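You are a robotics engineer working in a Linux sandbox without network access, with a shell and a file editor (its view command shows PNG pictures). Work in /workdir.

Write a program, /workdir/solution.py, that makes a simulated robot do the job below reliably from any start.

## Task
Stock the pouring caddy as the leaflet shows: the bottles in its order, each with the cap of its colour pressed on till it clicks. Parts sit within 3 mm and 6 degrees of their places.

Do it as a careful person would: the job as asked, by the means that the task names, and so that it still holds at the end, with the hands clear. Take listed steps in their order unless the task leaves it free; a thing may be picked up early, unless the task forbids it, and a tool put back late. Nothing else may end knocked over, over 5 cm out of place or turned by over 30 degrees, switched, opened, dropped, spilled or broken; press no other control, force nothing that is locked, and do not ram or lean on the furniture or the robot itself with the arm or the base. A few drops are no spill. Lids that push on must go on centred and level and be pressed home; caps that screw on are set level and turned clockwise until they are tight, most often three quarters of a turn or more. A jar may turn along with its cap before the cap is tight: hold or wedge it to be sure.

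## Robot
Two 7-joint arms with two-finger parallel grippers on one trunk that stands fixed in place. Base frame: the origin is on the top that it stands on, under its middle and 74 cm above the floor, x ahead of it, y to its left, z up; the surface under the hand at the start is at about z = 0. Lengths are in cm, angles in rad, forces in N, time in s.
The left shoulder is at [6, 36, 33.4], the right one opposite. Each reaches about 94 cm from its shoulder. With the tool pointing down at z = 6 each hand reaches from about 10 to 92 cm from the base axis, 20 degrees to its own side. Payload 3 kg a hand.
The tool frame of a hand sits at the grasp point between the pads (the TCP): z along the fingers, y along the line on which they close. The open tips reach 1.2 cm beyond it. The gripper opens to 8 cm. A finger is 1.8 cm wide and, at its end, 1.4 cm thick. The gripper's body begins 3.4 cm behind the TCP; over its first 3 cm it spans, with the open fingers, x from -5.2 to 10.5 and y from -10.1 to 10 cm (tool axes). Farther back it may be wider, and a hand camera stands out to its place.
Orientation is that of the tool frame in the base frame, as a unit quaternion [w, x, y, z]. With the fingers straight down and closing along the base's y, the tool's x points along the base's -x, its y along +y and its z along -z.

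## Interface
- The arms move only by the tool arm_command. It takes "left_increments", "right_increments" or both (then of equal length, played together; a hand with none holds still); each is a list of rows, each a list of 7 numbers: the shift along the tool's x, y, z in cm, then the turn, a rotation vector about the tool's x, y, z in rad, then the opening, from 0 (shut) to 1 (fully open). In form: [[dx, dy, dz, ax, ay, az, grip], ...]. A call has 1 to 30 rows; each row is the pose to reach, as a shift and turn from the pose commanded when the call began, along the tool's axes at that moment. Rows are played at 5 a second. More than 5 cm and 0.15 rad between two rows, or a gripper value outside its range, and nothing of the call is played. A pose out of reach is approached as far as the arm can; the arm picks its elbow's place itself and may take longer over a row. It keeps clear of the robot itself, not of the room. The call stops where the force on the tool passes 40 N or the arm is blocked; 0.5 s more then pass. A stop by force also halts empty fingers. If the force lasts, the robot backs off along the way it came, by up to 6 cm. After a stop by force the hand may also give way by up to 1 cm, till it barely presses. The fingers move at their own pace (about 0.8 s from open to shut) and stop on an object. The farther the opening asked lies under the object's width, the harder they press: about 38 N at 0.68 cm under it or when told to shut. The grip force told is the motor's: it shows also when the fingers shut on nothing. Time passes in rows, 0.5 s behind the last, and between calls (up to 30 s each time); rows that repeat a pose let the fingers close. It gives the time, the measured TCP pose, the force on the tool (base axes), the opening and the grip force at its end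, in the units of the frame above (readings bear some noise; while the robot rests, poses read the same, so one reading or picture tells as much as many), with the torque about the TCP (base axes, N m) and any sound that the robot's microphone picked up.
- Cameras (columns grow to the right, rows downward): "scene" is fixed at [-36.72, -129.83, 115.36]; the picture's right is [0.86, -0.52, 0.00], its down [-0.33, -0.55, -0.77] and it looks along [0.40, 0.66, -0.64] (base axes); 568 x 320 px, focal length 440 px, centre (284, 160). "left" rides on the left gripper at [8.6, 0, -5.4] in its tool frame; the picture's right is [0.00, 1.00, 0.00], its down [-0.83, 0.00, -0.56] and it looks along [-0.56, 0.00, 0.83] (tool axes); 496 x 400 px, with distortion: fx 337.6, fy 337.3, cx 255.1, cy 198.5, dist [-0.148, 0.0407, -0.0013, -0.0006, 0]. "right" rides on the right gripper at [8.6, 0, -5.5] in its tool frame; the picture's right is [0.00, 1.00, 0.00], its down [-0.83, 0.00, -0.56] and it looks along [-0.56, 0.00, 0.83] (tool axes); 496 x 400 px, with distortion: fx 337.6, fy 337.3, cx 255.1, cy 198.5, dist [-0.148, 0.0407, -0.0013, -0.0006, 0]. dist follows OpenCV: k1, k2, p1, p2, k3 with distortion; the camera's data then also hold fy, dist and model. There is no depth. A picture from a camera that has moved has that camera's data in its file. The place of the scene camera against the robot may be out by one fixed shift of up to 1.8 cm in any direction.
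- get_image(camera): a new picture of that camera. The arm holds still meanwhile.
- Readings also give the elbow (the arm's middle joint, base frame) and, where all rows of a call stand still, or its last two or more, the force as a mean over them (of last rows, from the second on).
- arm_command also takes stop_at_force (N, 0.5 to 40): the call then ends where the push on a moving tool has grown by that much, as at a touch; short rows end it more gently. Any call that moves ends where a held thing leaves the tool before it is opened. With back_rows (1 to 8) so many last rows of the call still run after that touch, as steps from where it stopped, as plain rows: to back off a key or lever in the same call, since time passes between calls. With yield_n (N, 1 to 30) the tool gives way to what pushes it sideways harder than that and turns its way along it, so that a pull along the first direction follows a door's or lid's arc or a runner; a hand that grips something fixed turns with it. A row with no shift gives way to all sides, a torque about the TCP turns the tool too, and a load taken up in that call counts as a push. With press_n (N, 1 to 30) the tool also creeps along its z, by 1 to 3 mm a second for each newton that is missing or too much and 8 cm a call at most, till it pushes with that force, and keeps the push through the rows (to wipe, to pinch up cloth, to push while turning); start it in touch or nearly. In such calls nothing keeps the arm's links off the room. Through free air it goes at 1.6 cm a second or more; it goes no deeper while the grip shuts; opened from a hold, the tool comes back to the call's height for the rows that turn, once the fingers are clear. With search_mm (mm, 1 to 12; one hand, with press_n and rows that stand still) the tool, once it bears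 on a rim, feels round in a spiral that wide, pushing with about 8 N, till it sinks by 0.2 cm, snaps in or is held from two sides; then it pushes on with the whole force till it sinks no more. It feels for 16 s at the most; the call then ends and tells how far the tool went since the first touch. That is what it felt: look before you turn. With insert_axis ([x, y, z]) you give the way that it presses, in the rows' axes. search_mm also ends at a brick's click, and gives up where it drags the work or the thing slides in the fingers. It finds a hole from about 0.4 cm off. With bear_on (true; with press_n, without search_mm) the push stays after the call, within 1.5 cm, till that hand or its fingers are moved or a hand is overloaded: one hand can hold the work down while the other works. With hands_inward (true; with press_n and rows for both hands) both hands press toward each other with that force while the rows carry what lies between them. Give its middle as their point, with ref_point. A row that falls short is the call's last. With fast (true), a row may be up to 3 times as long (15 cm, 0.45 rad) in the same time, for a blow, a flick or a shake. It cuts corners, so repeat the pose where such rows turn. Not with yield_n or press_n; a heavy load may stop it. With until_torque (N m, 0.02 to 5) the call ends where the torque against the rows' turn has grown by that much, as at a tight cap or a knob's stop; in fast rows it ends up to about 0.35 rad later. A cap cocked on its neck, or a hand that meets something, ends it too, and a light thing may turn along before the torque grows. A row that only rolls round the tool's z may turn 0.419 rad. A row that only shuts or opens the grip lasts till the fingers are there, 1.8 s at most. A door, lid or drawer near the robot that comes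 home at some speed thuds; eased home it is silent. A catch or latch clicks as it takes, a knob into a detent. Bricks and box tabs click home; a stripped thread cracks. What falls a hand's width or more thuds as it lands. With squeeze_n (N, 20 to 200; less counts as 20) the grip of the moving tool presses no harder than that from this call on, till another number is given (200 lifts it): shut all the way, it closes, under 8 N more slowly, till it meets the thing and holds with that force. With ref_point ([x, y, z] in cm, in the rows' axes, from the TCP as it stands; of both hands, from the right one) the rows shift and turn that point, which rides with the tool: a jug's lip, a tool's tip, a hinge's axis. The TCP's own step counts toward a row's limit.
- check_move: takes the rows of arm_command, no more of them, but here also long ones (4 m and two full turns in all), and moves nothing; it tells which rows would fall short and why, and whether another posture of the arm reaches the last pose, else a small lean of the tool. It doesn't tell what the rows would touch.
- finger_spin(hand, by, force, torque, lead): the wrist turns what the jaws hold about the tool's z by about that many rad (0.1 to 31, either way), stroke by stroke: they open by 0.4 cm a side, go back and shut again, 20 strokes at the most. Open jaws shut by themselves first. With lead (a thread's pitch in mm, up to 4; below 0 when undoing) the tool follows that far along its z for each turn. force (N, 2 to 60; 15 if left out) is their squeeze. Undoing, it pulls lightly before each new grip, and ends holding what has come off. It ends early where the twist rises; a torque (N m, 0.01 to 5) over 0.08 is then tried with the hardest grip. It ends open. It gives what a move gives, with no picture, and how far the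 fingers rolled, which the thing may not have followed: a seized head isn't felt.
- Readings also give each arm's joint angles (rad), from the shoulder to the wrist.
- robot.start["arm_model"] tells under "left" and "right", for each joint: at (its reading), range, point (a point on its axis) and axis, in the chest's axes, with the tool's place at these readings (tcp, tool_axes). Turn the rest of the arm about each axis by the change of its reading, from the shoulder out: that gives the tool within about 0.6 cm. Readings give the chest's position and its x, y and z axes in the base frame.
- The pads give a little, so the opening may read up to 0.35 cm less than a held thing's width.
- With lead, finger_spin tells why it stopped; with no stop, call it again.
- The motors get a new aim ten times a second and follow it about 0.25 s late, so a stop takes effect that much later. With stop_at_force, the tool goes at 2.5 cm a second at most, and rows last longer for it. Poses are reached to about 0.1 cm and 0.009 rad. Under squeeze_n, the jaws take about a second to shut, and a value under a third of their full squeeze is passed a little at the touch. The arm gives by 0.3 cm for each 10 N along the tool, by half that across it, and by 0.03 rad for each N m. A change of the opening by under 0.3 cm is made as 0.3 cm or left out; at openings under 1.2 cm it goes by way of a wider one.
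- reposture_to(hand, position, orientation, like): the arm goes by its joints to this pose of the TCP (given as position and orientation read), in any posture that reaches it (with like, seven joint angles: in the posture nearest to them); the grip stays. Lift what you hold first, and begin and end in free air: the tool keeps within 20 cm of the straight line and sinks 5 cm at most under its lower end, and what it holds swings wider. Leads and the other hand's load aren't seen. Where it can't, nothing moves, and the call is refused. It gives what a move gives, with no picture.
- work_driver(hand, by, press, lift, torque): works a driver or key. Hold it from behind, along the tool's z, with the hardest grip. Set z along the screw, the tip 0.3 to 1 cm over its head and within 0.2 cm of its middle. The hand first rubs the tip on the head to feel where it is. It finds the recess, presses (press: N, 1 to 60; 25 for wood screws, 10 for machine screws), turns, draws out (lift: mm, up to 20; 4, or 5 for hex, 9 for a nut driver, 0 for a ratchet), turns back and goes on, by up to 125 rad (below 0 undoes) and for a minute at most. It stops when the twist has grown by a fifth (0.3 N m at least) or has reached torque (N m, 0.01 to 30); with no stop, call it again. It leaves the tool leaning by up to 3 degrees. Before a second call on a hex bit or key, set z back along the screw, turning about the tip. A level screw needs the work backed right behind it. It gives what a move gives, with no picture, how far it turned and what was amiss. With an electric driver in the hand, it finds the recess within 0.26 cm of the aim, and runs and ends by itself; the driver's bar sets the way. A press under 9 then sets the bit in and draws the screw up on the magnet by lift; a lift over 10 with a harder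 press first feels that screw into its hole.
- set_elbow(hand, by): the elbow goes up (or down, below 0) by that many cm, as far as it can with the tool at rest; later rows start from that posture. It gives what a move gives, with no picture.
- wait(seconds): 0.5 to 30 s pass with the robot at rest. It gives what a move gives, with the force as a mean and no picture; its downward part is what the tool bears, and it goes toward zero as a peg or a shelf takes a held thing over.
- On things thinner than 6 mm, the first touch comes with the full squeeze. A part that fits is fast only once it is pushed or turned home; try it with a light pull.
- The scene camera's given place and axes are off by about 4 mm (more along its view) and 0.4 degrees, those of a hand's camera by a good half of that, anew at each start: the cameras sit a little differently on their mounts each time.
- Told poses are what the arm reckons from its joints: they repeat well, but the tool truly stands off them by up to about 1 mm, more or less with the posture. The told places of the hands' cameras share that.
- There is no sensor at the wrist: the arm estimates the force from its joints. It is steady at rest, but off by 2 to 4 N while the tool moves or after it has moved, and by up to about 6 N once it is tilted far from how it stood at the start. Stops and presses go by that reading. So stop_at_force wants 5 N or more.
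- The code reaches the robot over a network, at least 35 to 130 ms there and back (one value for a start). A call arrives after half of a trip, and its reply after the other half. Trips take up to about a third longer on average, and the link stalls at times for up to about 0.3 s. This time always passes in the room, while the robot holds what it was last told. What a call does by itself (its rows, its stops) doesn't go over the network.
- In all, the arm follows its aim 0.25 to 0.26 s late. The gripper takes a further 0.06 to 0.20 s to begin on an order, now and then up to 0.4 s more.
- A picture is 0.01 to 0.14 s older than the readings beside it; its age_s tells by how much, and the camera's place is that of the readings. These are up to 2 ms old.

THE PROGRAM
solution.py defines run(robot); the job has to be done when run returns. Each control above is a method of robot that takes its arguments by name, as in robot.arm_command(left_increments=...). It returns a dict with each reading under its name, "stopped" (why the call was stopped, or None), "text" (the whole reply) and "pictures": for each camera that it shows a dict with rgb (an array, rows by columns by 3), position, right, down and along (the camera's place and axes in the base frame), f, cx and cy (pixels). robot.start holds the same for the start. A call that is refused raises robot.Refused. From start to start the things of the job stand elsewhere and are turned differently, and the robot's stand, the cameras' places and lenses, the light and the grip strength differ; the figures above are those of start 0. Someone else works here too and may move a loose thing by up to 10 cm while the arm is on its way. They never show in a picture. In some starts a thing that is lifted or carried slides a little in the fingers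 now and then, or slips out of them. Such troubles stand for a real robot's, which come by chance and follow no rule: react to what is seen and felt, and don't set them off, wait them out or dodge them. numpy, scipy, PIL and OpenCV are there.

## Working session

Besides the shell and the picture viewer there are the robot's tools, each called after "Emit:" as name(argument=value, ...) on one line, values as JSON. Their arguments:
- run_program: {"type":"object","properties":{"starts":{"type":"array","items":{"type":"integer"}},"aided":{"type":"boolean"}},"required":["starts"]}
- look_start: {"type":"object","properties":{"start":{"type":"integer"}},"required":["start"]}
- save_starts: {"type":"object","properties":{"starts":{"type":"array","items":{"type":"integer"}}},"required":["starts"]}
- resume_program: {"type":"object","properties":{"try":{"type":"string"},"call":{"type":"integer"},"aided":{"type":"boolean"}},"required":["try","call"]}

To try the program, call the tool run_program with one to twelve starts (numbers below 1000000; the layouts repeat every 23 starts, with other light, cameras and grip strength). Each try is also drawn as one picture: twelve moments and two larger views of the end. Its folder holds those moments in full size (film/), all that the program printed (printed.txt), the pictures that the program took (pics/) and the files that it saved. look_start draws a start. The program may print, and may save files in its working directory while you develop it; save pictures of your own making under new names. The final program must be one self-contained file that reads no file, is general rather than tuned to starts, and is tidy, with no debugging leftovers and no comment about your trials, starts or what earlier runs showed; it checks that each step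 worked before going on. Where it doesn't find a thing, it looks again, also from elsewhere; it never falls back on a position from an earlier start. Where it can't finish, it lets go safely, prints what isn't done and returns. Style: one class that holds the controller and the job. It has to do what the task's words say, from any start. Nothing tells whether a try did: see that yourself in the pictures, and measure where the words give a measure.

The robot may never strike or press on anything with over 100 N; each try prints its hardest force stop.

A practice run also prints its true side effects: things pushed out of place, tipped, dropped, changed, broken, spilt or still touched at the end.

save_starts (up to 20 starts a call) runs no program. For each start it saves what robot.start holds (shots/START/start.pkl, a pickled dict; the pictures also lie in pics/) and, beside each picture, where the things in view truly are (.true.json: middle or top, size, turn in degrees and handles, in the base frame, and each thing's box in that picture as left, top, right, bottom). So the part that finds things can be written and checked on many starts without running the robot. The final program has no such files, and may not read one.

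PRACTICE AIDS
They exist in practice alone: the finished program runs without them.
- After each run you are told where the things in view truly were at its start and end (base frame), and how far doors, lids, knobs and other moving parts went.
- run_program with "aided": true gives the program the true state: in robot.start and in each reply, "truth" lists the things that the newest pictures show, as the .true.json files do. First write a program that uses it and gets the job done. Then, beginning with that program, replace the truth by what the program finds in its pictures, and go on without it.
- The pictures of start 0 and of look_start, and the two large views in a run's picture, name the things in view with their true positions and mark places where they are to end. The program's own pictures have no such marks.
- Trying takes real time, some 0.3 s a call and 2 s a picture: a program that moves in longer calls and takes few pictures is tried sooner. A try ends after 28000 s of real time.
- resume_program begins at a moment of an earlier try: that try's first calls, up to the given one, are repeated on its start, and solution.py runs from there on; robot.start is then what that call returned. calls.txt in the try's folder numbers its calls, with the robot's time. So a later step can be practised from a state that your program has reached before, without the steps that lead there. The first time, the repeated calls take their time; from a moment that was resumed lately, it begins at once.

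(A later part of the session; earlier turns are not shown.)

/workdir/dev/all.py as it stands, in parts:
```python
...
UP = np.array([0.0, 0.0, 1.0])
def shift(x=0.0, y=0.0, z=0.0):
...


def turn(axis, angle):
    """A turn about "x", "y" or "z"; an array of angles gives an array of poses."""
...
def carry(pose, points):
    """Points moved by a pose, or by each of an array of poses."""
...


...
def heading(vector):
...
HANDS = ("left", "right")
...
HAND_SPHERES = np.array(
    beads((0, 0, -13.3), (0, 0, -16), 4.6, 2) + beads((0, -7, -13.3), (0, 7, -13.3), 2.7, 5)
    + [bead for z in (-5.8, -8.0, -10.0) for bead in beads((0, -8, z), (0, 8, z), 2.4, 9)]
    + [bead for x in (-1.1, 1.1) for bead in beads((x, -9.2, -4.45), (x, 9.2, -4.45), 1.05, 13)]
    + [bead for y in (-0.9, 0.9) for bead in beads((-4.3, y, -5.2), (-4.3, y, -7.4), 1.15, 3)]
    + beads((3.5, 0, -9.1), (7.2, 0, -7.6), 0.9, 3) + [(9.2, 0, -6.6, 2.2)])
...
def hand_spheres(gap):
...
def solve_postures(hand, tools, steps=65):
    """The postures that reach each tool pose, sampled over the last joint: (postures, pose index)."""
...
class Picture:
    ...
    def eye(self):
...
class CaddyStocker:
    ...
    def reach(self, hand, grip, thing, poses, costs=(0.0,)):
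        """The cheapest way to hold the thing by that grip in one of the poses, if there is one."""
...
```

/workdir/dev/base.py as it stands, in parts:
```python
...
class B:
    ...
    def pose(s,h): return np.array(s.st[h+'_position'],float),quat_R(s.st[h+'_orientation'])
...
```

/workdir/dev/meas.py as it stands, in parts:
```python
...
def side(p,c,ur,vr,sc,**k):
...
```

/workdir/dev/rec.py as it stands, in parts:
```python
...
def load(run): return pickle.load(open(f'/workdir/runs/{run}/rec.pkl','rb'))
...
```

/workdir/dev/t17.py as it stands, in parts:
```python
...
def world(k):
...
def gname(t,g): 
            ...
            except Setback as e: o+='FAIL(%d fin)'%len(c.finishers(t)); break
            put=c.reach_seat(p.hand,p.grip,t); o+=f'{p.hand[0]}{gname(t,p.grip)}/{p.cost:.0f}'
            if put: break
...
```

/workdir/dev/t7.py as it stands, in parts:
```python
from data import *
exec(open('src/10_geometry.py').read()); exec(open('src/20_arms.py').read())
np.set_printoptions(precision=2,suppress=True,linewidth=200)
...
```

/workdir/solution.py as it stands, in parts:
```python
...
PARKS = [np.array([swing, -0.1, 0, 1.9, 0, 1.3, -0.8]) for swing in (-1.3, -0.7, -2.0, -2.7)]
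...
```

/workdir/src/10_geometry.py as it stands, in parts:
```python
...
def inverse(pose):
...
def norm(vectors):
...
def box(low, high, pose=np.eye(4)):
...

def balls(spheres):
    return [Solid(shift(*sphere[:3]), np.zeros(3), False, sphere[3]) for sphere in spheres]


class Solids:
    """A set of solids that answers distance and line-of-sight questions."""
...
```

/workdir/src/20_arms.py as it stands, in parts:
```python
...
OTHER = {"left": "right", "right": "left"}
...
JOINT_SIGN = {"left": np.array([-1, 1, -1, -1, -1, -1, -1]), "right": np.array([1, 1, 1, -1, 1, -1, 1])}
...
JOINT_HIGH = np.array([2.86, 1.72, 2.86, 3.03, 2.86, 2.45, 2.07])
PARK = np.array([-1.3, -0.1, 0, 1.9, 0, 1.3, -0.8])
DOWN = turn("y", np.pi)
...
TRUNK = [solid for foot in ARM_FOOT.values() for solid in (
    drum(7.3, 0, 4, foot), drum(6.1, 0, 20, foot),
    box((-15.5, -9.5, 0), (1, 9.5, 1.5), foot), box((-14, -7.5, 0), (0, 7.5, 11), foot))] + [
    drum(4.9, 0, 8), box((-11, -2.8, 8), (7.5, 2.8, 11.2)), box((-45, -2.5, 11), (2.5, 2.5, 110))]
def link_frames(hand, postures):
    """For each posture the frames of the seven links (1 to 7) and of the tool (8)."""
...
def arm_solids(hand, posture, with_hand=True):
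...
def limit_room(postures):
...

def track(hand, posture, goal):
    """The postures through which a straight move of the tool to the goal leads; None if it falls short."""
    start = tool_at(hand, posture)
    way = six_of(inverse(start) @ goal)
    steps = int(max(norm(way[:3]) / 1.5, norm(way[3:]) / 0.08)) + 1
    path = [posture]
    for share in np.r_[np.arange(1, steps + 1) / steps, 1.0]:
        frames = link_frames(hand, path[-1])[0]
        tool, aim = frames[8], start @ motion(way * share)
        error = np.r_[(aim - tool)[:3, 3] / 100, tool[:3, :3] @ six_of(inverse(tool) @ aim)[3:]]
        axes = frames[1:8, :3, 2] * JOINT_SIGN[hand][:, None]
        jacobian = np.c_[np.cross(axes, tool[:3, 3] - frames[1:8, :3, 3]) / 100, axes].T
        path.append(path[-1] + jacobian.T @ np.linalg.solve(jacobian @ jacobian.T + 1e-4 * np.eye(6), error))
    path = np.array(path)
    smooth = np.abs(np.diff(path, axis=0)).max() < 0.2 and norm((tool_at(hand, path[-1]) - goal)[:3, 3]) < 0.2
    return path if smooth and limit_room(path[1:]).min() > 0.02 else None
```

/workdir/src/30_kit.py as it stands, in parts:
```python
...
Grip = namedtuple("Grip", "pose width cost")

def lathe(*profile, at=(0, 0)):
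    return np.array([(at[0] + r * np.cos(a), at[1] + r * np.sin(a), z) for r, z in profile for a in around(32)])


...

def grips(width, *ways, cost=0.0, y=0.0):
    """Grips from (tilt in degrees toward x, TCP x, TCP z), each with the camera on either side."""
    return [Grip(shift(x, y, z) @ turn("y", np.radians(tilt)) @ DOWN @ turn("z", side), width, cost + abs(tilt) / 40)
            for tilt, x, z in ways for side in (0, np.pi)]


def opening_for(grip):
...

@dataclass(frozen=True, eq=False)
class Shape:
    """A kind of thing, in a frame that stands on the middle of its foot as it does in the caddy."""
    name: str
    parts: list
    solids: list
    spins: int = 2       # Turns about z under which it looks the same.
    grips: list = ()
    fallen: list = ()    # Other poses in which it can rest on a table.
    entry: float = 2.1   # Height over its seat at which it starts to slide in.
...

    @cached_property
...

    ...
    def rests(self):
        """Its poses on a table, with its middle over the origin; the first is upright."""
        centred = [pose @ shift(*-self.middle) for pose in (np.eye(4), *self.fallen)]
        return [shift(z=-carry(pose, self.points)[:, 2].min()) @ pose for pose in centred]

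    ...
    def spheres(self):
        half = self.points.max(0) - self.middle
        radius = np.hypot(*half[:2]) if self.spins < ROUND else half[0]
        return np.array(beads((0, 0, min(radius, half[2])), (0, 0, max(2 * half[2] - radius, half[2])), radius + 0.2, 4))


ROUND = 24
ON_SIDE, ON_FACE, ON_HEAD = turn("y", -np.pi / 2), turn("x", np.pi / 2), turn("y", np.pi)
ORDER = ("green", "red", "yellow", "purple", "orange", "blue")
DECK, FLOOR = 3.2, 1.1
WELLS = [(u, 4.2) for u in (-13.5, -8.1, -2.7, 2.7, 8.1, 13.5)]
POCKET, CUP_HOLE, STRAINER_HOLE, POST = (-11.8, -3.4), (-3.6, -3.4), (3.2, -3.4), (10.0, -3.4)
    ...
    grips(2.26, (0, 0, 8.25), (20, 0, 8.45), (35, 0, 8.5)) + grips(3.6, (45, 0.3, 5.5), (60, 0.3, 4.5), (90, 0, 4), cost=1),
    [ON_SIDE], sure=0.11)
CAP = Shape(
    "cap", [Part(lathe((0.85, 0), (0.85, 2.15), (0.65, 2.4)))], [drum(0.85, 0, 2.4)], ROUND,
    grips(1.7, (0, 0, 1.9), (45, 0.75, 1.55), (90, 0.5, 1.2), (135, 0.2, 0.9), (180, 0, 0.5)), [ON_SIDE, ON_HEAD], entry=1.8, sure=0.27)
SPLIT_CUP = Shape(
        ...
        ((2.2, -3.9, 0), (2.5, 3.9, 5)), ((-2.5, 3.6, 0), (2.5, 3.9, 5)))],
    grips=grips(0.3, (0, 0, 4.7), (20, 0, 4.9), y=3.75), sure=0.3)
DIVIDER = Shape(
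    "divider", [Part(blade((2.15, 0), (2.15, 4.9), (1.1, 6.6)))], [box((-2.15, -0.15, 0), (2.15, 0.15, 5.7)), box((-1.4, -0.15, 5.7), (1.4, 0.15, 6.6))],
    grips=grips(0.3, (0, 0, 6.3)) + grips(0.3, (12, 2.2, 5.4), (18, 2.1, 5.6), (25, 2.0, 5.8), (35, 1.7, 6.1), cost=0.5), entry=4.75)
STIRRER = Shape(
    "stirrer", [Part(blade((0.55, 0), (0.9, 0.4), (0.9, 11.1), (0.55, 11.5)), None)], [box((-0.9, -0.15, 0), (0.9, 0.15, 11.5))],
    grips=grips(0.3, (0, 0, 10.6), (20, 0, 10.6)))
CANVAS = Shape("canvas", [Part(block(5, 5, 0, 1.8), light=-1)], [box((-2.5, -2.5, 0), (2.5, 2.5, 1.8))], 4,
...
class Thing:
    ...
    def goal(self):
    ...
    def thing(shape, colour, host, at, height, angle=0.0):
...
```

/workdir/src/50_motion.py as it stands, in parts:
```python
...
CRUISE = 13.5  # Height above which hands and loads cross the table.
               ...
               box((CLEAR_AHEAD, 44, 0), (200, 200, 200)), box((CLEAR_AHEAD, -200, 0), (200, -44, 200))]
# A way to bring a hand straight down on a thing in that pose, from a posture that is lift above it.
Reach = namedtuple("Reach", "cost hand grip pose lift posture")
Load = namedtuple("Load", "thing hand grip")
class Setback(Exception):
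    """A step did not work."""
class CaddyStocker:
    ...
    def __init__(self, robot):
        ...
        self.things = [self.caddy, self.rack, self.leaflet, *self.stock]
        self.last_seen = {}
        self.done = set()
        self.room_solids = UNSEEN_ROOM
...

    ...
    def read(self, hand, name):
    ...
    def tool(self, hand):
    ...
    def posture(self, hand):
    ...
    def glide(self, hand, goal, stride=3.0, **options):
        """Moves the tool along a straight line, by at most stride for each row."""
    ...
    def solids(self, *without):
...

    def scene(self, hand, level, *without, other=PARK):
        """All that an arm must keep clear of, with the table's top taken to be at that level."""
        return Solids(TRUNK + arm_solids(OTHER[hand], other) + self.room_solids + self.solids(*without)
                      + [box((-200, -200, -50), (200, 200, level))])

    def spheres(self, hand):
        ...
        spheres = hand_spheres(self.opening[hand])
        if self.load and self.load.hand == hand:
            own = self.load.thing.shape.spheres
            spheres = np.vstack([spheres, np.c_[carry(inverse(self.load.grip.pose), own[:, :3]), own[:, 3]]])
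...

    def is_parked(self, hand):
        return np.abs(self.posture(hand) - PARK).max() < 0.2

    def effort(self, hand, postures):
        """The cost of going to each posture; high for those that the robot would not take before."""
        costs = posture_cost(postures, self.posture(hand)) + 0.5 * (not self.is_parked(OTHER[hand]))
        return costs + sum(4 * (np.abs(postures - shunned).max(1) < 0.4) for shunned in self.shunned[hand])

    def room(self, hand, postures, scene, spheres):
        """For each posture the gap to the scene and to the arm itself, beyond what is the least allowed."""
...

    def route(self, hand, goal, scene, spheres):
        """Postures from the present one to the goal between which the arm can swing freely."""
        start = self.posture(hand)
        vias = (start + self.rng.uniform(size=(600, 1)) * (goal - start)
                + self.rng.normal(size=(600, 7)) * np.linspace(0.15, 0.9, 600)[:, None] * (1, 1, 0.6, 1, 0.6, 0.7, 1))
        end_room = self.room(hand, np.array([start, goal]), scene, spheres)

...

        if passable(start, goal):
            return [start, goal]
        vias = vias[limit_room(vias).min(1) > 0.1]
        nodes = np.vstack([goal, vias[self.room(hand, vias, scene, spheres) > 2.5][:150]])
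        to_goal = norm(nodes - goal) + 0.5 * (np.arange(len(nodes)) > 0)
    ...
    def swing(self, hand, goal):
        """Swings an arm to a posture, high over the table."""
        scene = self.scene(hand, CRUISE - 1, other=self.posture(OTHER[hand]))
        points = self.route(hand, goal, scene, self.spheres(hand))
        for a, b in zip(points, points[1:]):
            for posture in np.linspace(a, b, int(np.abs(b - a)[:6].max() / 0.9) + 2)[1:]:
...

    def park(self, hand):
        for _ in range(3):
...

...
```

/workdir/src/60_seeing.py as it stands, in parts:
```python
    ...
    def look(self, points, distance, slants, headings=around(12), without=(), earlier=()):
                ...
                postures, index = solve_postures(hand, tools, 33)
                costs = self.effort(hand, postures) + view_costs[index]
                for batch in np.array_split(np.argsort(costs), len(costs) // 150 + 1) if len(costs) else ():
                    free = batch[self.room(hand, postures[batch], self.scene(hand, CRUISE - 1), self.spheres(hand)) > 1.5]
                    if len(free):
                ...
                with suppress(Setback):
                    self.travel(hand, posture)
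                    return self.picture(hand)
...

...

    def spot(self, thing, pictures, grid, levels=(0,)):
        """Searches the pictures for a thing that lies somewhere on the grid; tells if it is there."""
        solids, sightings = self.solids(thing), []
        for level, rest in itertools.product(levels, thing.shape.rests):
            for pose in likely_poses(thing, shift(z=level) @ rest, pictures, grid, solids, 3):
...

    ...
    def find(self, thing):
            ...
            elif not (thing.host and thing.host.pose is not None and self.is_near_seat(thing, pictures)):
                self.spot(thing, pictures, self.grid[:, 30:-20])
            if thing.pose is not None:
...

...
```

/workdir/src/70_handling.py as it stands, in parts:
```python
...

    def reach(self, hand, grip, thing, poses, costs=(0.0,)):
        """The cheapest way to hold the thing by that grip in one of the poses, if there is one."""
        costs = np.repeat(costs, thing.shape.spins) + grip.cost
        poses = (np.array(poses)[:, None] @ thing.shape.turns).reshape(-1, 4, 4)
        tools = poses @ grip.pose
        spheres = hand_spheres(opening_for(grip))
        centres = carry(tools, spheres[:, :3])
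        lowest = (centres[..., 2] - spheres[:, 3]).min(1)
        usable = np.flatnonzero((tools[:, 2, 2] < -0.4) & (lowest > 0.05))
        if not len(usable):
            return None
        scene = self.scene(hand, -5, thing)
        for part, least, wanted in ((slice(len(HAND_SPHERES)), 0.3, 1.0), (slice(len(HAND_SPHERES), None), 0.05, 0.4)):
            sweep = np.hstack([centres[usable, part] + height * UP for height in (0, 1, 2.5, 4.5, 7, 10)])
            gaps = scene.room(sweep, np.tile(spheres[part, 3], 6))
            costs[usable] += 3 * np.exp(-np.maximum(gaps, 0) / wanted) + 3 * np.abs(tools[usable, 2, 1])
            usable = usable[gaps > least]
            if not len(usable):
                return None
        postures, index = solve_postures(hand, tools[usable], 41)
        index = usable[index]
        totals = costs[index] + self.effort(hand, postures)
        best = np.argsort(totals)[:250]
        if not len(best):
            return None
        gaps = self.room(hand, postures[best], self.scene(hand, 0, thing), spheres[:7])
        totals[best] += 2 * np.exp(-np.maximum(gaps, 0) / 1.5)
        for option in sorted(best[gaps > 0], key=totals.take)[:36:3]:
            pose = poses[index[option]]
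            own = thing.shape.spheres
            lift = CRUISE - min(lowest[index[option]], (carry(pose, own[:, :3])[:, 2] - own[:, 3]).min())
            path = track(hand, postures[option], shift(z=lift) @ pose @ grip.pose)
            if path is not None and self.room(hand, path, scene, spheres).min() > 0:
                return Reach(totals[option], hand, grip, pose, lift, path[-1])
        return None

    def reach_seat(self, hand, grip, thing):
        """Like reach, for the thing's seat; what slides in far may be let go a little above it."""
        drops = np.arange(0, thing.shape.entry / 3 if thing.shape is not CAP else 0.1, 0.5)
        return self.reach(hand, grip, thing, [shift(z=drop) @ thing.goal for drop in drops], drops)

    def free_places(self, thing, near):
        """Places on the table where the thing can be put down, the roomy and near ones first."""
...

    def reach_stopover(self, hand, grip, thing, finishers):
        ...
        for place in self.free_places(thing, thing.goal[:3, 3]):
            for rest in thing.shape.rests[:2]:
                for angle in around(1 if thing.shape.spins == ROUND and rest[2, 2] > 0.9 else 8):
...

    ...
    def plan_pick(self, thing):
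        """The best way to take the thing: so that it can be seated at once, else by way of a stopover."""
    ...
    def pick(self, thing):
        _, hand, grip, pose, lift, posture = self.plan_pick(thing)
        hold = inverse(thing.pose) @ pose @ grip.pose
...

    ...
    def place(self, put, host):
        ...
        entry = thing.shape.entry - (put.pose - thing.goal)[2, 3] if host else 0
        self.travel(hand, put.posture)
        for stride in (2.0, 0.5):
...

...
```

```bash
cd /workdir && python3 - <<'EOF'
p='src/30_kit.py'; s=open(p).read()
s=s.replace('''    fallen: list = ()    # Other poses in which it can rest on a table.''','''    lies: list = (UPRIGHT,)  # How it can rest on a table, the usual way first.''')
s=s.replace('''"""Its poses on a table, with its middle over the origin; the first is upright."""
        centred = [pose @ shift(*-self.middle) for pose in (np.eye(4), *self.fallen)]''','''"""Its poses on a table, with its middle over the origin."""
        centred = [pose @ shift(*-self.middle) for pose in self.lies]''')
s=s.replace('''ROUND = 24
ON_SIDE, ON_FACE, ON_HEAD = turn("y", -np.pi / 2), turn("x", np.pi / 2), turn("y", np.pi)
''','')
s=s.replace('''

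def lathe(''','''ROUND = 24
UPRIGHT, ON_SIDE, ON_FACE, ON_HEAD = np.eye(4), turn("y", -np.pi / 2), turn("x", np.pi / 2), turn("y", np.pi)


def lathe(''')
s=s.replace("[ON_SIDE], sure","[UPRIGHT, ON_SIDE], sure").replace("[ON_SIDE, ON_HEAD], entry","[ON_SIDE, UPRIGHT, ON_HEAD], entry")
s=s.replace("cost=0.5), entry=4.75)","cost=0.5),\n    lies=[ON_FACE], entry=4.7)").replace("(20, 0, 10.6)))","(20, 0, 10.6)), lies=[ON_FACE])")
open(p,'w').write(s)
p='src/60_seeing.py'; s=open(p).read()
s=s.replace("def spot(self, thing, pictures, grid, levels=(0,)):","def spot(self, thing, pictures, grid, fallen=False):")
s=s.replace("itertools.product(levels, thing.shape.rests):","itertools.product((0,), thing.shape.rests) if fallen else [(0, thing.shape.rests[0])]:")
s=s.replace("self.spot(thing, pictures, self.grid[:, 30:-20])","self.spot(thing, pictures, self.grid[:, 30:-20], fallen=True)")
open(p,'w').write(s)
EOF
cat > dev/t18.py <<'EOF'
from t17 import *
def why(c,hand,grip,t,poses):
    poses=(np.array(poses)[:,None]@t.shape.turns).reshape(-1,4,4); tools=poses@grip.pose; sp=hand_spheres(opening_for(grip)); cen=carry(tools,sp[:,:3]); low=(cen[...,2]-sp[:,3]).min(1)
    u=np.flatnonzero((tools[:,2,2]<-.4)&(low>.05))
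    if not len(u): return 'table'
    sc=c.scene(hand,-5,t); G=[]
    for part in (slice(len(HAND_SPHERES)),slice(len(HAND_SPHERES),None)):
        G.append(sc.room(np.hstack([cen[u,part]+h*UP for h in (0,1,2.5,4.5,7,10)]),np.tile(sp[part,3],6)))
    k=np.argmax(np.minimum(G[0]-.3,G[1]-.05)); o=f'body {G[0][k]:.2f} fing {G[1][k]:.2f}'
    u=u[(G[0]>.3)&(G[1]>.05)]
    if not len(u): return o
    Q,I=solve_postures(hand,tools[u],41)
    if not len(Q): return o+' noIK'
    g=c.room(hand,Q,c.scene(hand,0,t),sp[:7]); r=c.reach(hand,grip,t,poses[::t.shape.spins],[0.]*(len(poses)//t.shape.spins))
    return o+f' arm {g.max():.1f} n={(g>0).sum()} '+(f'OK {r.cost:.1f}' if r else 'NOTRACK')
if __name__=='__main__':
    c=world(int(sys.argv[1])); n=int(sys.argv[2])
    for t in c.stock[:n]: t.pose=t.goal
    t=c.stock[n]; print(t,t.middle,t.goal[:3,3],np.degrees(heading(t.pose[:3,0])))
    for h in HANDS:
        for g in t.shape.grips:
            print(h[0],gname(t,g),'| pick',why(c,h,g,t,[t.pose]),'| put',why(c,h,g,t,[shift(z=d)@t.goal for d in np.arange(0,t.shape.entry/3,.5)]))
EOF
export OMP_NUM_THREADS=1 OPENBLAS_NUM_THREADS=1; python3 dev/t16.py 0 2 3 4 5 6 7 8 9 10 11 > /tmp/a 2>&1 & python3 dev/t16.py 12 13 14 15 17 18 19 20 21 22 >/tmp/b 2>&1; wait; grep -c MISS /tmp/a /tmp/b; python3 dev/t18.py 4 13;  python3 dev/t18.py 2 15; python3 dev/t18.py 9 16; python3 dev/t18.py 14 19; python3 dev/t18.py 13 12
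```

```text
/tmp/a:0
/tmp/b:0
teal divider [46.93 37.    3.8 ] [27.94 36.86  1.4 ] 0.7421875539900376
l 0a | pick body -0.46 fing 2.10 | put body 2.86 fing 2.00 arm 4.2 n=200 NOTRACK
l 0b | pick body -0.46 fing 2.10 | put body 2.56 fing 2.00 arm 4.2 n=200 NOTRACK
l 12a | pick body 0.27 fing 1.85 | put body 3.49 fing 0.92 arm 4.2 n=8 NOTRACK
l 12b | pick body -0.26 fing 1.85 | put body 1.66 fing 0.92 arm 4.2 n=12 OK 4.3
l 18a | pick body 0.61 fing 1.94 arm 4.2 n=75 OK 3.4 | put body 4.61 fing 1.10 noIK
l 18b | pick body -0.31 fing 1.94 | put body 1.35 fing 1.10 arm 4.2 n=36 OK 4.1
l 25a | pick body 1.04 fing 2.05 arm 3.5 n=67 OK 3.1 | put body 3.24 fing 1.28 noIK
l 25b | pick body -0.61 fing 2.05 | put body 0.97 fing 1.28 arm 4.2 n=57 OK 4.3
l 35a | pick body 1.49 fing 2.14 arm 0.1 n=22 OK 4.6 | put body 0.91 fing 1.64 noIK
l 35b | pick body -0.95 fing 2.14 | put body 0.86 fing 1.64 arm 4.1 n=20 OK 5.1
r 0a | pick body -0.46 fing 2.10 | put body 2.56 fing 2.00 arm 0.5 n=6 NOTRACK
r 0b | pick body -0.46 fing 2.10 | put body 2.56 fing 2.00 arm 0.5 n=6 NOTRACK
r 12a | pick body 0.27 fing 1.85 | put body 0.04 fing 0.92
r 12b | pick body -0.26 fing 1.85 | put body 1.66 fing 0.92 arm 2.8 n=10 OK 3.6
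r 18a | pick body 0.61 fing 1.94 arm 4.0 n=7 OK 4.5 | put body -0.24 fing 1.10
r 18b | pick body -0.31 fing 1.94 | put body 1.35 fing 1.10 arm 4.2 n=18 OK 3.6
r 25a | pick body 1.04 fing 2.05 arm 3.1 n=9 OK 4.7 | put body -0.41 fing 1.28
r 25b | pick body -0.61 fing 2.05 | put body 0.97 fing 1.28 arm 4.2 n=27 OK 4.0
r 35a | pick body 1.49 fing 2.14 noIK | put body -0.38 fing 0.70
r 35b | pick body -0.95 fing 2.14 | put body 0.44 fing 1.64 arm 4.1 n=5 OK 5.4
black canvas [49.21 32.16  0.9 ] [27.25 38.09  3.2 ] -4.70252243802568
l 0a | pick body 0.38 fing 0.98 arm 1.3 n=27 OK 3.9 | put body 1.29 fing 0.25 arm 4.2 n=20 NOTRACK
l 0b | pick body 0.38 fing 0.98 arm 1.3 n=27 OK 3.9 | put body 1.29 fing 0.25 arm 4.2 n=20 NOTRACK
l 20a | pick body 0.47 fing 1.27 arm 2.6 n=21 OK 3.6 | put body 0.89 fing 0.39 noIK
l 20b | pick body -1.90 fing 0.75 | put body 2.36 fing 0.39 noIK
r 0a | pick body 0.38 fing 0.98 noIK | put body 1.29 fing 0.25 arm -0.4 n=0 NOTRACK
r 0b | pick body 0.38 fing 0.98 noIK | put body 1.29 fing 0.25 arm -0.4 n=0 NOTRACK
r 20a | pick body 0.47 fing 1.27 noIK | put body -0.06 fing 0.39
r 20b | pick body -1.90 fing 0.75 | put body -0.06 fing 0.39
pink strainer [37.59  8.86  2.65] [22.74 46.47  1.1 ] 0.0
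l 0a | pick body 5.00 fing 5.00 arm 4.2 n=407 OK 1.1 | put body 1.03 fing 0.78 arm 4.2 n=215 NOTRACK
l 0b | pick body 5.00 fing 5.00 arm 4.2 n=407 OK 1.1 | put body 1.03 fing 0.78 arm 4.2 n=215 NOTRACK
l 20a | pick body 5.00 fing 5.00 arm 4.2 n=704 OK 1.5 | put body 2.23 fing 0.96 arm 0.9 n=48 NOTRACK
l 20b | pick body 5.00 fing 5.00 arm 4.2 n=664 OK 1.5 | put body 2.23 fing 0.96 arm 3.7 n=38 NOTRACK
l 35a | pick body 5.00 fing 5.00 arm 4.2 n=532 OK 1.9 | put body 1.48 fing 0.89 arm 3.5 n=105 NOTRACK
l 35b | pick body 5.00 fing 5.00 arm 4.2 n=461 OK 2.0 | put body 1.48 fing 0.89 arm 3.5 n=84 NOTRACK
r 0a | pick body 5.00 fing 5.00 arm 4.2 n=266 OK 1.3 | put body 1.03 fing 0.78 noIK
r 0b | pick body 5.00 fing 5.00 arm 4.2 n=266 OK 1.3 | put body 1.03 fing 0.78 noIK
r 20a | pick body 5.00 fing 5.00 arm 4.2 n=365 OK 1.7 | put body 1.07 fing 0.65 arm -6.6 n=0 NOTRACK
r 20b | pick body 5.00 fing 5.00 arm 4.2 n=362 OK 1.6 | put body 1.07 fing 0.65 arm -6.1 n=0 NOTRACK
r 35a | pick body 5.00 fing 5.00 arm 4.2 n=277 OK 2.1 | put body 0.97 fing 0.96 noIK
r 35b | pick body 5.00 fing 5.00 arm 4.2 n=247 OK 2.0 | put body 0.97 fing 0.96 noIK
wood stirrer [ 45.24 -13.16   6.25] [ 26.67 -33.6    1.1 ] -10.639973689978552
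l 0a | pick body 5.00 fing 5.00 arm 4.2 n=23 OK 1.3 | put body -2.22 fing 0.65
l 0b | pick body 5.00 fing 5.00 arm 4.2 n=23 OK 1.3 | put body -2.22 fing 0.65
l 20a | pick body 5.00 fing 5.00 arm 4.2 n=24 OK 1.7 | put body -1.02 fing 0.48
l 20b | pick body 3.19 fing 5.00 arm 4.2 n=25 OK 1.8 | put body -1.02 fing 0.48
r 0a | pick body 5.00 fing 5.00 arm 4.2 n=43 OK 1.1 | put body 3.01 fing 0.92 arm 3.1 n=60 NOTRACK
r 0b | pick body 5.00 fing 5.00 arm 4.2 n=43 OK 1.1 | put body 3.01 fing 0.92 arm 3.1 n=60 NOTRACK
r 20a | pick body 5.00 fing 5.00 arm 4.2 n=64 OK 1.6 | put body 2.76 fing 0.84 arm 4.2 n=40 NOTRACK
r 20b | pick body 3.19 fing 5.00 arm 4.2 n=67 OK 1.8 | put body 2.76 fing 0.84 arm 4.2 n=44 NOTRACK
white split cup [47.07  1.52  2.5 ] [26.42 29.56  1.1 ] 82.0442846666177
l 0a | pick body -1.68 fing 2.47 | put body 1.49 fing 1.40 arm 4.2 n=41 NOTRACK
l 0b | pick body -1.68 fing 2.47 | put body 1.41 fing 1.40 arm 4.2 n=37 NOTRACK
l 20a | pick body -1.50 fing 2.99 | put body 2.16 fing 1.99 arm 1.3 n=10 NOTRACK
l 20b | pick body -1.50 fing 2.99 | put body 3.60 fing 1.99 arm 3.4 n=15 NOTRACK
r 0a | pick body -1.68 fing 2.47 | put body 1.49 fing 1.40 arm 2.1 n=12 NOTRACK
r 0b | pick body -1.68 fing 2.47 | put body 1.41 fing 1.40 arm 4.2 n=16 OK 2.3
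r 20a | pick body -1.50 fing 2.99 | put body 1.63 fing 1.49 arm -0.6 n=0 NOTRACK
r 20b | pick body -1.50 fing 2.99 | put body 1.63 fing 1.49 arm 3.4 n=14 OK 3.8
```

```bash
cd /workdir && python3 - <<'EOF'
p='src/20_arms.py'; s=open(p).read()
s=s.replace("PARK = np.array([-1.3, -0.1, 0, 1.9, 0, 1.3, -0.8])","# Out of the way, pointing sideways, with the shoulder's housing set along x or along y.\nPARKS = np.array([[-1.3, -0.1, 0, 1.9, 0, 1.3, -0.8], [0, -0.2, -1.4, 1.9, 0, 1.3, -0.8]])")
a=s.index('def track(')
s=s[:a]+'''def lifted(hand, postures, heights):
    """For each posture those through which the tool rises straight by the heights, and for how many it can."""
    start, path, sound = link_frames(hand, postures)[:, 8], [], []
    for height in heights:
        for _ in range(2):
            frames = link_frames(hand, postures)
            tools = frames[:, 8]
            twist = np.cross(tools[:, :3, :3], start[:, :3, :3], axis=1).sum(2) / 2
            error = np.c_[((start - tools)[:, :3, 3] + height * UP) / 100, twist]
            axes = frames[:, 1:8, :3, 2] * JOINT_SIGN[hand][:, None]
            levers = np.dstack([np.cross(axes, tools[:, None, :3, 3] - frames[:, 1:8, :3, 3]) / 100, axes])
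            step = (levers @ np.linalg.solve(np.swapaxes(levers, 1, 2) @ levers + 1e-4 * np.eye(6), error[..., None]))[..., 0]
            postures = postures + step
        path.append(postures)
        sound.append((np.abs(step).max(1) < 0.02) & (limit_room(postures).min(1) > 0.03))
    return np.stack(path, axis=1), np.cumprod(sound, axis=0).sum(0)


'''
open(p,'w').write(s)

p='src/50_motion.py'; s=open(p).read()
s=s.replace('''# A way to bring a hand straight down on a thing in that pose, from a posture that is lift above it.
Reach = namedtuple("Reach", "cost hand grip pose lift posture")''','''# A way to bring a hand straight down on a thing in that pose: from which posture, with the other arm in which.
Reach = namedtuple("Reach", "cost hand grip pose posture park")''')
s=s.replace("        self.last_seen = {}\n","        self.hover = dict.fromkeys(HANDS, 0.0)\n        self.last_seen = {}\n")
s=s.replace('''    def scene(self, hand, level, *without, other=PARK):
        """All that an arm must keep clear of, with the table's top taken to be at that level."""
        return Solids(TRUNK + arm_solids(OTHER[hand], other) + self.room_solids + self.solids(*without)
                      + [box((-200, -200, -50), (200, 200, level))])''','''    def scene(self, hand, other, level, *without):
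        """All that an arm must keep clear of, with the other arm in that posture and the table's top at that level."""
        return Solids(TRUNK + arm_solids(OTHER[hand], other) + self.room_solids + self.solids(*without) + [floor_at(level)])''')
s=s.replace('''    def is_parked(self, hand):
        return np.abs(self.posture(hand) - PARK).max() < 0.2
''','''    def is_at(self, hand, posture):
        return np.abs(self.posture(hand) - posture).max() < 0.2

    def parks(self, hand):
        """Where the arm can wait, the nearest first."""
        return sorted(PARKS, key=lambda park: norm(park - self.posture(hand)))
''')
s=s.replace("0.5 * (not self.is_parked(OTHER[hand]))","0.5 * (not self.is_at(OTHER[hand], self.parks(OTHER[hand])[0]))")
s=s.replace('''    def route(self, hand, goal, scene, spheres):
        """Postures from the present one to the goal between which the arm can swing freely."""
        start = self.posture(hand)
''','''    def route(self, hand, goal):
        """Postures from the present one to the goal between which the arm can swing freely, high over the table."""
        start, spheres = self.posture(hand), self.spheres(hand)
        scenes = self.scene(hand, self.posture(OTHER[hand]), 0), Solids([floor_at(CRUISE - 1.5)])
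''')
a=s.index('        end_room = '); b=s.index('        if passable(start, goal)')
s=s[:a]+'''        end_room = [self.room(hand, np.array([start, goal]), scene, spheres) for scene in scenes]

        def passable(a, b):
            path = np.linspace(a, b, int(np.abs(b - a).max() / 0.035) + 2)
            away = np.abs(path[:, None] - (start, goal)).max(2)
            wanted = [np.minimum(1.5, (room - slack + 4 * away).min(1)) for room, slack in zip(end_room, (0.1, 1.0))]
            return all((self.room(hand, path[first::5], scene, spheres) >= least[first::5]).all()
                       for first in (2, 4, 0, 1, 3) if first < len(path) for scene, least in zip(scenes, wanted))

'''+s[b:]
s=s.replace("nodes = np.vstack([goal, vias[self.room(hand, vias, scene, spheres) > 2.5][:150]])","nodes = np.vstack([goal, vias[np.min([self.room(hand, vias, scene, spheres) for scene in scenes], axis=0) > 2.5][:150]])")
s=s.replace('''        """Swings an arm to a posture, high over the table."""
        scene = self.scene(hand, CRUISE - 1, other=self.posture(OTHER[hand]))
        points = self.route(hand, goal, scene, self.spheres(hand))
''','''        points = self.route(hand, goal)
''')
a=s.index('    def park(self')
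s=s[:a]+'''    def park(self, hand, posture):
        for _ in range(3):
            with suppress(Setback):
                if not self.is_at(hand, posture):
                    self.swing(hand, posture)
        if not self.is_at(hand, posture):
            raise Setback(f"the {hand} arm cannot get out of the way")

    def travel(self, hand, goal, park):
        """Parks the other arm and brings this one to a posture."""
        self.park(OTHER[hand], park)
        self.hover[hand] = 0.0
        try:
            self.swing(hand, goal)
        except Setback:
            self.shunned[hand].append(goal)
            raise
        self.hover[hand] = self.tool(hand)[2, 3]

    def rise(self, hand):
        """Takes a hand straight up to the height from which it came down."""
        lift = self.hover[hand] - self.tool(hand)[2, 3]
        return self.glide(hand, shift(z=lift) @ self.tool(hand), 1.5) if lift > 0.5 else None

'''
open(p,'w').write(s)

p='src/10_geometry.py'; s=open(p).read()
s=s.replace('''def balls(''','''def floor_at(level):
    return box((-200, -200, -50), (200, 200, level))


def balls(''')
open(p,'w').write(s)

p='src/60_seeing.py'; s=open(p).read()
s=s.replace('''                costs = self.effort(hand, postures) + view_costs[index]
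''','''                costs = self.effort(hand, postures) + view_costs[index]
                scene = self.scene(hand, self.parks(OTHER[hand])[0], CRUISE - 1.5)
''').replace("self.scene(hand, CRUISE - 1), self.spheres","scene, self.spheres").replace("self.travel(hand, posture)","self.travel(hand, posture, self.parks(OTHER[hand])[0])")
open(p,'w').write(s)

p='src/70_handling.py'; s=open(p).read()
a=s.index('    def reach(self'); b=s.index('    def free_places')
s=s[:a]+'''    def reach(self, hand, grip, thing, poses, costs=(0.0,)):
        """The cheapest way to hold the thing by that grip in one of the poses, if there is one."""
        poses = (np.array(poses)[:, None] @ thing.shape.turns).reshape(-1, 4, 4)
        tools = poses @ grip.pose
        costs = np.repeat(costs, thing.shape.spins) + grip.cost + 3 * np.abs(tools[:, 2, 1])
        spheres = hand_spheres(opening_for(grip))
        centres = carry(tools, spheres[:, :3])
        usable = np.flatnonzero((tools[:, 2, 2] < -0.4) & ((centres[..., 2] - spheres[:, 3]).min(1) > 0.05))
        scene = Solids(TRUNK + self.room_solids + self.solids(thing))
        for part, least, wanted in ((slice(len(HAND_SPHERES)), 0.3, 0.8), (slice(len(HAND_SPHERES), None), 0.05, 0.3)):
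            if len(usable):
                gaps = scene.room(np.hstack([centres[usable, part] + height * UP for height in (0, 1.2, 2.5, 4.5)]), np.tile(spheres[part, 3], 4))
                costs[usable] += 3 * np.exp(-np.maximum(gaps, 0) / wanted)
                usable = usable[gaps > least]
        if not len(usable):
            return None
        postures, index = solve_postures(hand, tools[usable], 41)
        costs = costs[usable[index]] + self.effort(hand, postures)
        best = np.argsort(costs)[:400]
        for park in self.parks(OTHER[hand]) if len(best) else ():
            if found := self.descent(hand, grip, thing, park, postures[best], poses[usable[index[best]]], costs[best]):
                return found
        return None

    def descent(self, hand, grip, thing, park, postures, poses, costs):
        """Of the postures that hold the thing in the poses, the cheapest to which the arm can come straight down."""
        scene, spheres = self.scene(hand, park, 0, thing), hand_spheres(opening_for(grip))
        gaps = self.room(hand, postures, scene, spheres[:7])
        if gaps.max() <= 0:
            return None
        postures, poses, costs = (values[gaps > 0] for values in (postures, poses, costs + 2 * np.exp(-np.maximum(gaps, 0) / 1.5)))
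        loaded = with_load(spheres, thing, grip)
        full = CRUISE - (carry(poses[0] @ grip.pose, loaded[:, :3])[:, 2] - loaded[:, 3]).min()
        heights = np.linspace(0, max(full, 7), 13)
        paths, counts = lifted(hand, postures, heights)
        totals, found = costs + 0.15 * (len(heights) - counts), []
        hopeful = [option for option in np.argsort(totals) if counts[option] > 4]
        for option in hopeful[:8] + hopeful[8::6]:
            if found and totals[option] > min(found)[0]:
                break
            path = paths[option, :counts[option]]
            path = path[:np.argmin(np.r_[self.room(hand, path, scene, spheres) > np.linspace(0, 0.8, 13)[:len(path)], False])]
            if len(path) > 4:
                around_thing = Solids(replace(thing, pose=poses[option]).solids)
                free = np.flatnonzero(np.minimum(self.room(hand, path, scene, loaded), self.room(hand, path, around_thing, spheres)) > 1.5)
                if len(free):
                    found.append((costs[option] + 0.15 * (len(heights) - 1 - free[-1]), option, free[-1]))
        if not found:
            return None
        cost, option, top = min(found)
        return Reach(cost, hand, grip, poses[option], paths[option, top], park)

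    def reach_seat(self, hand, grip, thing):
        """Like reach, for the thing's seat; what slides in far may be let go above it."""
        drops = np.arange(0, max(thing.shape.entry - 1.5, 0.1), 0.5)
        return self.reach(hand, grip, thing, [shift(z=drop) @ thing.goal for drop in drops], drops)

'''+s[b:]
s=s.replace("_, hand, grip, pose, lift, posture = self.plan_pick(thing)","_, hand, grip, pose, posture, park = self.plan_pick(thing)").replace("self.travel(hand, posture)","self.travel(hand, posture, park)").replace("self.travel(hand, put.posture)","self.travel(hand, put.posture, put.park)")
s=s.replace("for rest in thing.shape.rests[:2]:","for rest in thing.shape.rests[:2]:")
open(p,'w').write(s)

p='src/50_motion.py'; s=open(p).read()
a=s.index("        if self.load and self.load.hand == hand:\n            own"); b=s.index("    def is_at")
s=s[:a]+'''        return with_load(spheres, self.load.thing, self.load.grip) if self.load and self.load.hand == hand else spheres

'''+s[b:]
open(p,'w').write(s)

p='src/30_kit.py'; s=open(p).read()
s=s.replace('''@dataclass(frozen=True, eq=False)''','''def with_load(spheres, thing, grip):
    own = thing.shape.spheres
    return np.vstack([spheres, np.c_[carry(inverse(grip.pose), own[:, :3]), own[:, 3]]])


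@dataclass(frozen=True, eq=False)''')
s=s.replace('''def grips(width, *ways, cost=0.0, y=0.0):
    """Grips from (tilt in degrees toward x, TCP x, TCP z), each with the camera on either side."""
    return [Grip(shift(x, y, z) @ turn("y", np.radians(tilt)) @ DOWN @ turn("z", side), width, cost + abs(tilt) / 40)''','''def grips(width, *ways, cost=0.0, frame=UPRIGHT):
    """Grips that close along y, from (tilt in degrees toward x, TCP x, TCP z), each with the camera on either side."""
    return [Grip(frame @ shift(x, 0, z) @ turn("y", np.radians(tilt)) @ DOWN @ turn("z", side), width, cost + min(abs(tilt) / 15, 3))''')
s=s.replace("grips=grips(0.3, (0, 0, 4.7), (20, 0, 4.9), y=3.75)","""grips=grips(0.3, (0, 0, 4.7), *((side * tilt, side * x, 4.9) for tilt, x in ((20, 0.4), (40, 0.8)) for side in (-1, 1)), frame=shift(y=3.75))
    + grips(5, (0, 0, 4.5), (0, 2.8, 4.5), (30, 3.0, 4.5), cost=1, frame=turn("z", np.pi / 2))""")
a=s.index("        half = self.points.max(0) - self.middle"); b=s.index("ORDER =")
s=s[:a]+'''        half = self.points.max(0) - self.middle
        radius = half.min() if half.min() > 0.5 else 0.6
        spots = [np.linspace(radius - size, size - radius, int(np.ceil(size / radius - 0.1))) if size > 1.1 * radius else [0] for size in half]
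        return np.array([(*self.middle + spot, 1.15 * radius + 0.1) for spot in itertools.product(*spots)])


'''+s[b:]
open(p,'w').write(s)
EOF
sed -i 's/=PARK$/=PARKS[0]/' dev/t16.py
python3 - <<'EOF'
p='/workdir/dev/t18.py'; s=open(p).read()
s=s.replace("c.scene(hand,-5,t)","Solids(TRUNK+c.room_solids+c.solids(t))").replace("c.scene(hand,0,t)","c.scene(hand,PARKS[0],0,t)").replace("(0,1,2.5,4.5,7,10)","(0,1.2,2.5,4.5)").replace("3],6)","3],4)").replace("np.arange(0,t.shape.entry/3,.5)","np.arange(0,max(t.shape.entry-1.5,.1),.5)")
open(p,'w').write(s)
p='/workdir/dev/t17.py'; s=open(p).read()
s=s.replace("o+=f'{p.hand[0]}{gname(t,p.grip)}/{p.cost:.0f}'","o+=f'{p.hand[0]}{gname(t,p.grip)}/{p.cost:.0f}'+'*'*int(p.park[0]==0 or bool(put and put.park[0]==0))")
open(p,'w').write(s)
EOF
export OMP_NUM_THREADS=1 OPENBLAS_NUM_THREADS=1; python3 dev/t17.py 0 2 3 4 > /tmp/a 2>&1 & python3 dev/t17.py 5 9 13 14 >/tmp/b 2>&1; wait; cat /tmp/a /tmp/b
```

```text
0 21 grbot:r0a/3 rebot:l0a/2 yebot:l0a/3 pubot:l0a/2 orbot:r20b/6 blbot:l0a/2 grcap:l90b/7>l45b/9 recap:FAIL(8 fin) yecap:FAIL(8 fin) pucap:FAIL(8 fin) orcap:FAIL(8 fin) blcap:r45b/11 whspl:r0a/4 tediv:l18a/9 tediv:r18a/10 blcan:r0a/5 pistr:r0a/5 skmea:l0a/5* wosti:l0a/3 wosti:l0b/3*
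2 19 grbot:l0a/2 rebot:l0b/2 yebot:l0b/2 pubot:l0b/3 orbot:l0b/3 blbot:l0b/3 grcap:l45b/10 recap:l90a/6>l45b/10 yecap:l90a/5>l45b/11 pucap:l45b/13 orcap:FAIL(6 fin) blcap:r90b/5>r45b/10 whspl:l0a/3 tediv:l18a/9 tediv:l25a/9 blcan:l0a/9 pistr:l0a/6 skmea:l0a/9 wosti:FAIL(4 fin) wosti:FAIL(4 fin)
3 20 grbot:l0a/2 rebot:r20b/7* yebot:l0b/3 pubot:l20a/5 orbot:l35a/9 blbot:l0b/3 grcap:r90b/4>l45b/9 recap:FAIL(6 fin) yecap:r90b/7>r45b/10 pucap:FAIL(8 fin) orcap:l90b/4>r45b/10 blcap:l90a/4>r45b/9 whspl:l0a/4 tediv:l18a/11 tediv:l18a/11 blcan:r0a/5 pistr:r0a/5 skmea:l0a/6 wosti:r0a/4 wosti:r0a/3
4 16 grbot:l0b/4 rebot:l0a/3 yebot:l0b/6 pubot:l0b/6 orbot:l0a/2 blbot:l35a/8 grcap:FAIL(6 fin) recap:l45b/11 yecap:r45b/10 pucap:FAIL(8 fin) orcap:l45b/10 blcap:FAIL(8 fin) whspl:r0b/3* tediv:l18a/12 tediv:l18a/12 blcan:r0a/6 pistr:r0b/6 skmea:r0a/5 wosti:l0a/3 wosti:r0a/3
5 23 grbot:l0a/3 rebot:r0a/3 yebot:l0a/6 pubot:r0a/3 orbot:l0a/5 blbot:r20b/6 grcap:l90b/5>l45b/9 recap:FAIL(8 fin) yecap:FAIL(8 fin) pucap:r45b/11 orcap:FAIL(8 fin) blcap:l90b/5>l45b/9 whspl:r0b/3 tediv:l18a/8 tediv:l18a/9 blcan:r0a/6 pistr:r0a/4 skmea:r0a/4 wosti:r0b/3 wosti:r0a/3
9 15 grbot:l0a/2 rebot:l0a/2 yebot:l0b/3 pubot:l0a/5 orbot:l60a/13 blbot:l0a/4 grcap:FAIL(4 fin) recap:FAIL(4 fin) yecap:FAIL(5 fin) pucap:l45b/11 orcap:r45b/11 blcap:r45b/10 whspl:l0a/4 tediv:l18a/9 tediv:l18a/10 blcan:FAIL(0 fin) pistr:l0a/6 skmea:l20b/11 wosti:FAIL(4 fin) wosti:FAIL(0 fin)
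13 20 grbot:r0a/3 rebot:l0a/3 yebot:l35b/9 pubot:l0a/5 orbot:l0a/2 blbot:l0a/3 grcap:l45b/13 recap:FAIL(8 fin) yecap:l45b/13 pucap:l90b/4>l45b/9 orcap:l45b/11 blcap:l45b/11 whspl:l0a/3>l0b/5 tediv:r18a/11 tediv:r18a/12 blcan:r0a/4 pistr:r0a/4 skmea:r0b/4 wosti:l0a/2 wosti:r0a/3
14 24 grbot:l20b/6 rebot:r0a/3 yebot:l0a/2 pubot:l0a/2 orbot:r0a/4 blbot:l0b/3 grcap:r90b/5>l45b/9 recap:FAIL(8 fin) yecap:r90a/5>l45b/9 pucap:l90b/5>l45b/9 orcap:l90a/5>l45b/9 blcap:FAIL(8 fin) whspl:l0a/4 tediv:l18a/9 tediv:l18a/9 blcan:r0a/6 pistr:r0a/5 skmea:r0a/5 wosti:l0b/3 wosti:l0a/3*
```

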